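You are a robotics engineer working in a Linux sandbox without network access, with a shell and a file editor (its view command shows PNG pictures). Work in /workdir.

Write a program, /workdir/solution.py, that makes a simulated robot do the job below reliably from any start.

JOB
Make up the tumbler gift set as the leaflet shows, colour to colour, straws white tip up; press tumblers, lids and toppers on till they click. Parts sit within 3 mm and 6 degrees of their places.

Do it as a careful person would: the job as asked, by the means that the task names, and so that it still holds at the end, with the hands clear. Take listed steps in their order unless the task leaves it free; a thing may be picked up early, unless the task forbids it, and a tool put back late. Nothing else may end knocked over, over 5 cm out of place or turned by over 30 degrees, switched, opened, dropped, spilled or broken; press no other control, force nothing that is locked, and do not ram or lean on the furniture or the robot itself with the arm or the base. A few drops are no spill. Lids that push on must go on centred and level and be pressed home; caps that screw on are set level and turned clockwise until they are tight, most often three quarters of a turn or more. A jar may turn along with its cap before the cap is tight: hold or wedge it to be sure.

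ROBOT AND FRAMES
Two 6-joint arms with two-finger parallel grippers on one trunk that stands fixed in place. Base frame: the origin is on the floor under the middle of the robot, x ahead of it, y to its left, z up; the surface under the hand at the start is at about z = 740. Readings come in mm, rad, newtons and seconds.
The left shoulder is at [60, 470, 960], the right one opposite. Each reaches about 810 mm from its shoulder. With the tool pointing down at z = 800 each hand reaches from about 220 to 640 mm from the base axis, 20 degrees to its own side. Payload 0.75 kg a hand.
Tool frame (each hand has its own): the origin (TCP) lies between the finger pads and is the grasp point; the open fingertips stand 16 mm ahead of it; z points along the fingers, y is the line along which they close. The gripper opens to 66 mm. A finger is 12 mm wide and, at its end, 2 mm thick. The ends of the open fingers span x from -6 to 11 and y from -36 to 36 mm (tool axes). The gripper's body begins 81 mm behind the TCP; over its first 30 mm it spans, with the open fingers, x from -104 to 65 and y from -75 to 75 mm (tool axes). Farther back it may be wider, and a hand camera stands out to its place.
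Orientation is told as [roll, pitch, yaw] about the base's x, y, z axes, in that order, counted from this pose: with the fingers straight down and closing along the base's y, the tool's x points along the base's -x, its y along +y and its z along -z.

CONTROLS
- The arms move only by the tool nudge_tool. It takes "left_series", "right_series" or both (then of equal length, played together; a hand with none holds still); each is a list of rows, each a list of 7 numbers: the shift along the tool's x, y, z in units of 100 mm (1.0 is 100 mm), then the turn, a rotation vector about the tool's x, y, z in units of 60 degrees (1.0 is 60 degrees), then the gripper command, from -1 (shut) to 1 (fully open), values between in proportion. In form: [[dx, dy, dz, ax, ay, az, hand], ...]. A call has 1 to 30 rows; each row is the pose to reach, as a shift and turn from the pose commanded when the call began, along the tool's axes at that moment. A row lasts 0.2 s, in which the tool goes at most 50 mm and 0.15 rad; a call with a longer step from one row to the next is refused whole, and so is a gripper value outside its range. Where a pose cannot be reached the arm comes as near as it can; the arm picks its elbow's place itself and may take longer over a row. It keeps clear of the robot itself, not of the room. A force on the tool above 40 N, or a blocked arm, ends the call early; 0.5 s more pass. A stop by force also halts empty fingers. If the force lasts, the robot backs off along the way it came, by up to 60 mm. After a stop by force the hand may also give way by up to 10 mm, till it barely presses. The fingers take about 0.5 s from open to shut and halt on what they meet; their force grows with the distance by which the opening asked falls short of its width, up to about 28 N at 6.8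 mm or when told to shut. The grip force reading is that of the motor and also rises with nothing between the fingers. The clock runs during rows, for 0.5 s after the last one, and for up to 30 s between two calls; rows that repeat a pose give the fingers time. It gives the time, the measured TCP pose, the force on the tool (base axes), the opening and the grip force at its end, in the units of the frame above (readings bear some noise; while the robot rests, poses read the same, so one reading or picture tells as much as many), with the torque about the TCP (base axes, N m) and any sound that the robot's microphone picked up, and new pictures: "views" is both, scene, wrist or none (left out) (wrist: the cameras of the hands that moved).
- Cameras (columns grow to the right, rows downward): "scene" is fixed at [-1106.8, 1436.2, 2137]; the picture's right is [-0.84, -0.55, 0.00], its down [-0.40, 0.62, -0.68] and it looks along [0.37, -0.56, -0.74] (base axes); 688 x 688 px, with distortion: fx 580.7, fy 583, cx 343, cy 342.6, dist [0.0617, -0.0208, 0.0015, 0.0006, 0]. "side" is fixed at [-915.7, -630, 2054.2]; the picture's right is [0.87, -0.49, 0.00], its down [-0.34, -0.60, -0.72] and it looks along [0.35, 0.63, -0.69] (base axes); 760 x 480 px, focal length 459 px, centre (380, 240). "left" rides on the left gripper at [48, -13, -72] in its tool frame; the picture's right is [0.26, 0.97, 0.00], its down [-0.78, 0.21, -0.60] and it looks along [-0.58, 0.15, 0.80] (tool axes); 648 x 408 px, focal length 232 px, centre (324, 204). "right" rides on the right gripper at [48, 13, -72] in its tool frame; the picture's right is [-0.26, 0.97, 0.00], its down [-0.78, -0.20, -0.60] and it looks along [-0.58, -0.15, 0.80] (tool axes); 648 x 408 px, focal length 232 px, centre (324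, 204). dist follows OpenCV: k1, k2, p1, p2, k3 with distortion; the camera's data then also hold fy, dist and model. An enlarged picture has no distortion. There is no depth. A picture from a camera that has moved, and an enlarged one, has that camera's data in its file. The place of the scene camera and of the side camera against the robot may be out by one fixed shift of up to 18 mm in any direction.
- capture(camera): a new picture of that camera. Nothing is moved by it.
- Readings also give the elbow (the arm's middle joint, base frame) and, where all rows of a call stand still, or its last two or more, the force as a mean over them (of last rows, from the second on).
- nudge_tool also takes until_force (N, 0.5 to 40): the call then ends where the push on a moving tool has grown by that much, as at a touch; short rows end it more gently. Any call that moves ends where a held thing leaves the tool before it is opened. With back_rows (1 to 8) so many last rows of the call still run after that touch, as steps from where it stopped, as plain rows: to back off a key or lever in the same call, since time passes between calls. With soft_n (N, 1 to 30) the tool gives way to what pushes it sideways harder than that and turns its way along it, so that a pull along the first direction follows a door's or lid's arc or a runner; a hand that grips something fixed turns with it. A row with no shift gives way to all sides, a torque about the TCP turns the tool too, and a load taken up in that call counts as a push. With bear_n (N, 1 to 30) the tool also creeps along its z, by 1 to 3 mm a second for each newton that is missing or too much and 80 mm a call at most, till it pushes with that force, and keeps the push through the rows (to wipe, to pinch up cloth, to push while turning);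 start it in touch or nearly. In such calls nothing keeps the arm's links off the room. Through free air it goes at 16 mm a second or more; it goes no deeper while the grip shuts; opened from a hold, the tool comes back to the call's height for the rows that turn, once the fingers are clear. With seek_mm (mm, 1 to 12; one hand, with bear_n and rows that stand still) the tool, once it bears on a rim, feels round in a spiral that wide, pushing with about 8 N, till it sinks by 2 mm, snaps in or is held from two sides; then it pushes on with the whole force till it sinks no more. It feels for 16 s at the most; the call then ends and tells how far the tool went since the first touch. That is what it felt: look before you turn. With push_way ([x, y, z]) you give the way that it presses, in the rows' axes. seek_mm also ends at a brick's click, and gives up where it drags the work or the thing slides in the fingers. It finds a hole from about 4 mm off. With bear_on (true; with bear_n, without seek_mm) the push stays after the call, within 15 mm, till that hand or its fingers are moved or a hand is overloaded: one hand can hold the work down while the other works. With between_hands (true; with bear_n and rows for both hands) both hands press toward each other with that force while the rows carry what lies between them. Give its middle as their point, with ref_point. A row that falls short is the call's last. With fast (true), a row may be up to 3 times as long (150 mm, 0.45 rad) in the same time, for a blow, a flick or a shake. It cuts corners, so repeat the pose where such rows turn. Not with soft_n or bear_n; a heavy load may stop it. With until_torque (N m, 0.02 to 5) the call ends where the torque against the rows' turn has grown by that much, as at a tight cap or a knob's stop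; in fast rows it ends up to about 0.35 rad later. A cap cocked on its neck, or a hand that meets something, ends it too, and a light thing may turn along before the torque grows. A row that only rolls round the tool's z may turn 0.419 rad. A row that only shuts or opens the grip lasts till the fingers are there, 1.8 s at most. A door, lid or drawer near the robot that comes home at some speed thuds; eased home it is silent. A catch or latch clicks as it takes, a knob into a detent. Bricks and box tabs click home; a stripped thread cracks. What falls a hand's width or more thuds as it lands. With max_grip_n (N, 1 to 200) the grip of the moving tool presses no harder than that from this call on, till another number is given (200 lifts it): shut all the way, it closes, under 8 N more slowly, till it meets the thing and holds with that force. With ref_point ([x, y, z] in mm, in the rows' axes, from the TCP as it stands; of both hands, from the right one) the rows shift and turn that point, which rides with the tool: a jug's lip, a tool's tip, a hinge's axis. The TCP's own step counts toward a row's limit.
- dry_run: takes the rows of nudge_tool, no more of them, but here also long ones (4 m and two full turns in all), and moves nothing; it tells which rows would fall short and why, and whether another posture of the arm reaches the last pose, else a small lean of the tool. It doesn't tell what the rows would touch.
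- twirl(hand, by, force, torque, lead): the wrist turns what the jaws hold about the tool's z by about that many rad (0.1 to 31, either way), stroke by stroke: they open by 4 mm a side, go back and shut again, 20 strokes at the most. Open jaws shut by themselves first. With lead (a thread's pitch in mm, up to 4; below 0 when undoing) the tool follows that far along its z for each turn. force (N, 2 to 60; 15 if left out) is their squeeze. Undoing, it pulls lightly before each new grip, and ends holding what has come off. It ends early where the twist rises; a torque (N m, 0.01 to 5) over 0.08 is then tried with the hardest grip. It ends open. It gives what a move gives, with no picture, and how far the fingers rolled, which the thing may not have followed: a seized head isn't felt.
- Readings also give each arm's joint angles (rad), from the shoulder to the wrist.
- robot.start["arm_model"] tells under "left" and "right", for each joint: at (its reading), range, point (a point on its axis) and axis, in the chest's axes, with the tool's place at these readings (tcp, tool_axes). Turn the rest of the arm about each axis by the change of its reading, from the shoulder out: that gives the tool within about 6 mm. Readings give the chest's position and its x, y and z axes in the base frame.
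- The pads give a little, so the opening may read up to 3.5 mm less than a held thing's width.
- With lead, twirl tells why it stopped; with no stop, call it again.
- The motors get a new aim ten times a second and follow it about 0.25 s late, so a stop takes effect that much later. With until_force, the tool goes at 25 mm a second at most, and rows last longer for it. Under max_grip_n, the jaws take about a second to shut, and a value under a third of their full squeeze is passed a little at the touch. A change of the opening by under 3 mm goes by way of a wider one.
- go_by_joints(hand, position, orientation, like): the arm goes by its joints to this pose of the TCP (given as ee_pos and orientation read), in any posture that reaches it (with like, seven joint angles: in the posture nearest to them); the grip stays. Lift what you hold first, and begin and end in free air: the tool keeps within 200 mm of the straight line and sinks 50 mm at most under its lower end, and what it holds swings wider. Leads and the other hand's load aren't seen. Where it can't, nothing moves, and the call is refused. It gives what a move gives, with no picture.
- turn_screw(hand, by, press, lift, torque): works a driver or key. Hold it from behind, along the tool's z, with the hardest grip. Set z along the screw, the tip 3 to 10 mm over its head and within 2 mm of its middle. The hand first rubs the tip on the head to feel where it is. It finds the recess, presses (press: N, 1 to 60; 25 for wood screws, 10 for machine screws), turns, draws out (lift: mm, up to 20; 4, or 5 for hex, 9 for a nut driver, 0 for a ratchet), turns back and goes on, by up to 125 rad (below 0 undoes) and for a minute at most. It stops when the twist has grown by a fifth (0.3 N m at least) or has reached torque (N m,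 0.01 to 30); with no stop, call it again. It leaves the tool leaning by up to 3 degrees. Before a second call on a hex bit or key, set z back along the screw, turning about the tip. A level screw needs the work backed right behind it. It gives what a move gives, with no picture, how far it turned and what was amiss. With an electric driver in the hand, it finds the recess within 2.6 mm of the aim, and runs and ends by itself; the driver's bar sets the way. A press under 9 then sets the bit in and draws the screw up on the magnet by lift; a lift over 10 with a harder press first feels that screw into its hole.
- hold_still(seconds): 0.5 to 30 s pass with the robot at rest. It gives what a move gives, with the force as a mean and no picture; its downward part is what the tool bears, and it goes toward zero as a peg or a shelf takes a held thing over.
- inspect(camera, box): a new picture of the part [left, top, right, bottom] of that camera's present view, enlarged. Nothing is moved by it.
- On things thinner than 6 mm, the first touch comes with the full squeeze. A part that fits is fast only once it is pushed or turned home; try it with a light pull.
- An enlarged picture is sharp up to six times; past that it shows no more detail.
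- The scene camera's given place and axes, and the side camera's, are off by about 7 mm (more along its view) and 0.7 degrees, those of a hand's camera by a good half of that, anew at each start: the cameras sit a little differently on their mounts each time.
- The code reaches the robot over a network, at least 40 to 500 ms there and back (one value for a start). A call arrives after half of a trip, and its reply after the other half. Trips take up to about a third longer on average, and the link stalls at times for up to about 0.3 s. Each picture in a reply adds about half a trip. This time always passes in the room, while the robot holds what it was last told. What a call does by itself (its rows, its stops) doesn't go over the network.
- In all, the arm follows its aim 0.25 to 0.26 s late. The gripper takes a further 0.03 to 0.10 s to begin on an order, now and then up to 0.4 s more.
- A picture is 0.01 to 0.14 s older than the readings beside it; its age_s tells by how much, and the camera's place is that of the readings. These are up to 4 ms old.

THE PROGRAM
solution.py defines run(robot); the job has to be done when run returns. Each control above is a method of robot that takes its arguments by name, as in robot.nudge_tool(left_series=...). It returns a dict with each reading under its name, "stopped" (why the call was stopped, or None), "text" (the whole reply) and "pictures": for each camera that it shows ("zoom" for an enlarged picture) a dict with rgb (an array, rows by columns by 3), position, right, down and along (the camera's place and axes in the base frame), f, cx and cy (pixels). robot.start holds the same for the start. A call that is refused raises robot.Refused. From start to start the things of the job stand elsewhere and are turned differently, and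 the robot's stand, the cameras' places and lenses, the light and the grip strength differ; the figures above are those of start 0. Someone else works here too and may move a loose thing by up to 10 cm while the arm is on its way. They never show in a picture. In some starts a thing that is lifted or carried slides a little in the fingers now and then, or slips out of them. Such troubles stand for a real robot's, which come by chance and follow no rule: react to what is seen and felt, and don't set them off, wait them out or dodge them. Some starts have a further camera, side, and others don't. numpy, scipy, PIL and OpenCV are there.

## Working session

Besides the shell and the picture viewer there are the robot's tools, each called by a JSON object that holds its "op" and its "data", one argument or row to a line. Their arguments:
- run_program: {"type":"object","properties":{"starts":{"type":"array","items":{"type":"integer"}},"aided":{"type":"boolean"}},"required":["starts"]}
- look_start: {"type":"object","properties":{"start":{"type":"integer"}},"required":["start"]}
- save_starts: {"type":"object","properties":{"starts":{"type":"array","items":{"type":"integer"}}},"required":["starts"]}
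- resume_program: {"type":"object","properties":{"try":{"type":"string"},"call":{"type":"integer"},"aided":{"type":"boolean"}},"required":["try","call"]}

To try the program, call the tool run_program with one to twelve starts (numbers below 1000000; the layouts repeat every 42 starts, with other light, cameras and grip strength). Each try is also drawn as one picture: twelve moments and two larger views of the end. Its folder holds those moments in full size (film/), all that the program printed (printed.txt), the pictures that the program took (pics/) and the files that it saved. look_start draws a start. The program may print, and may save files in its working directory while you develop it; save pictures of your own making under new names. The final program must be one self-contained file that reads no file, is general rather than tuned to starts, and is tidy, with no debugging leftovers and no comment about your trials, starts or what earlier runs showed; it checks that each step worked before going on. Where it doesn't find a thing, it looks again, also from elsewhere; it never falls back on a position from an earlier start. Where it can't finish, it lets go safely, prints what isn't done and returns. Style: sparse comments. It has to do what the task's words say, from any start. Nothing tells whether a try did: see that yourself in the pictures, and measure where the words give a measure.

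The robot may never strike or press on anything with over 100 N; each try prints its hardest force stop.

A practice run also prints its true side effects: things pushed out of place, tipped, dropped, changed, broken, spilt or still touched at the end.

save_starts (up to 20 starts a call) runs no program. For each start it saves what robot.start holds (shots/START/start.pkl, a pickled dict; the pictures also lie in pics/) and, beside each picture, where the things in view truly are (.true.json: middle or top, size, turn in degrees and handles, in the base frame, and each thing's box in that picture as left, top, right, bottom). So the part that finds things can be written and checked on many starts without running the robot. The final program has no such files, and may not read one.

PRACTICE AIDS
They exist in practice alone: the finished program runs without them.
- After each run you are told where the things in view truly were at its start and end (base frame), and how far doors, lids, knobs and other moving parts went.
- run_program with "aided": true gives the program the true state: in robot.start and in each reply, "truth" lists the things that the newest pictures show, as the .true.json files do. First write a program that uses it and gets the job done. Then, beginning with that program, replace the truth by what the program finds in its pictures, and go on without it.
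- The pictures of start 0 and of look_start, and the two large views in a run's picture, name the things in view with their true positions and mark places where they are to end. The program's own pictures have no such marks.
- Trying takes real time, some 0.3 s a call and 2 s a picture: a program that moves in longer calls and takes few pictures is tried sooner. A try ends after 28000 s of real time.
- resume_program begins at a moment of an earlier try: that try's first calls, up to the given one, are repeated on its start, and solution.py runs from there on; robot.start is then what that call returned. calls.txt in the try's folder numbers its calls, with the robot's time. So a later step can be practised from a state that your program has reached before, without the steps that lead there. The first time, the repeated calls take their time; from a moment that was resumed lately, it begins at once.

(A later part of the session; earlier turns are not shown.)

View /workdir/pics/ends.png

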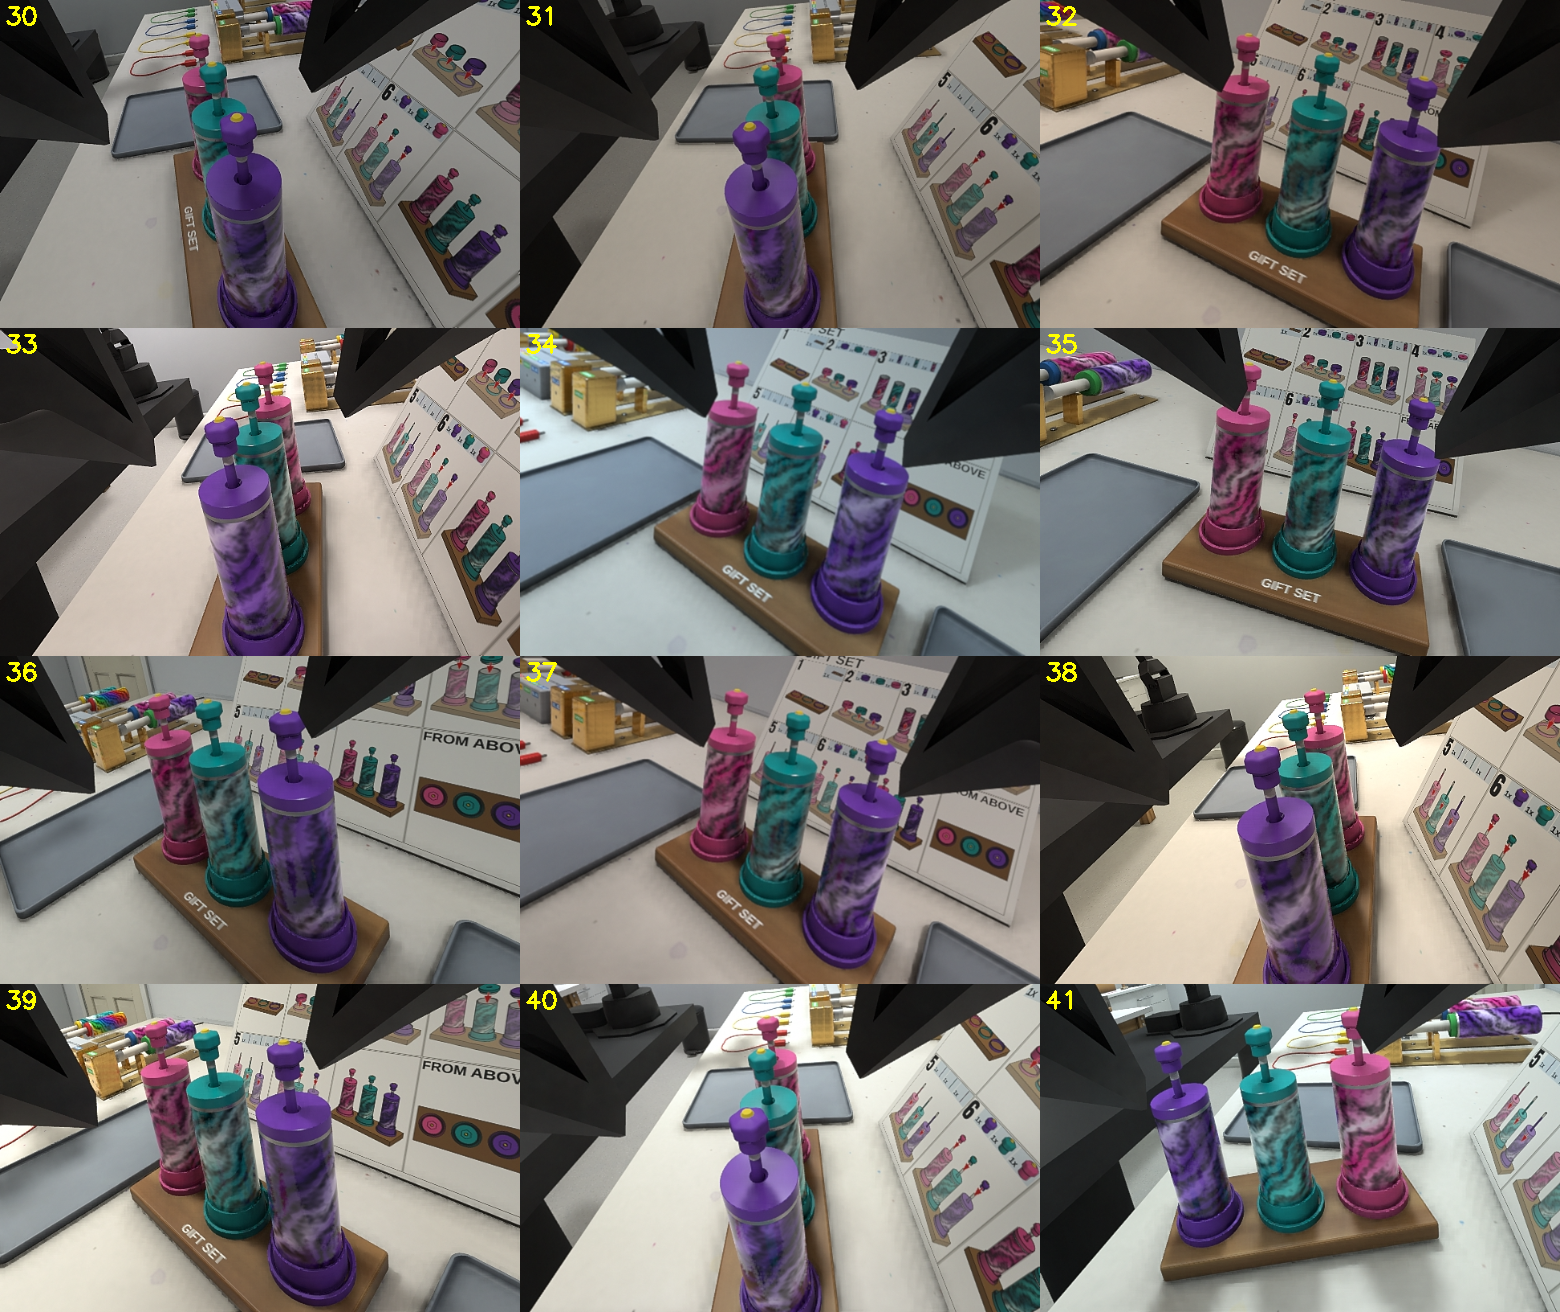

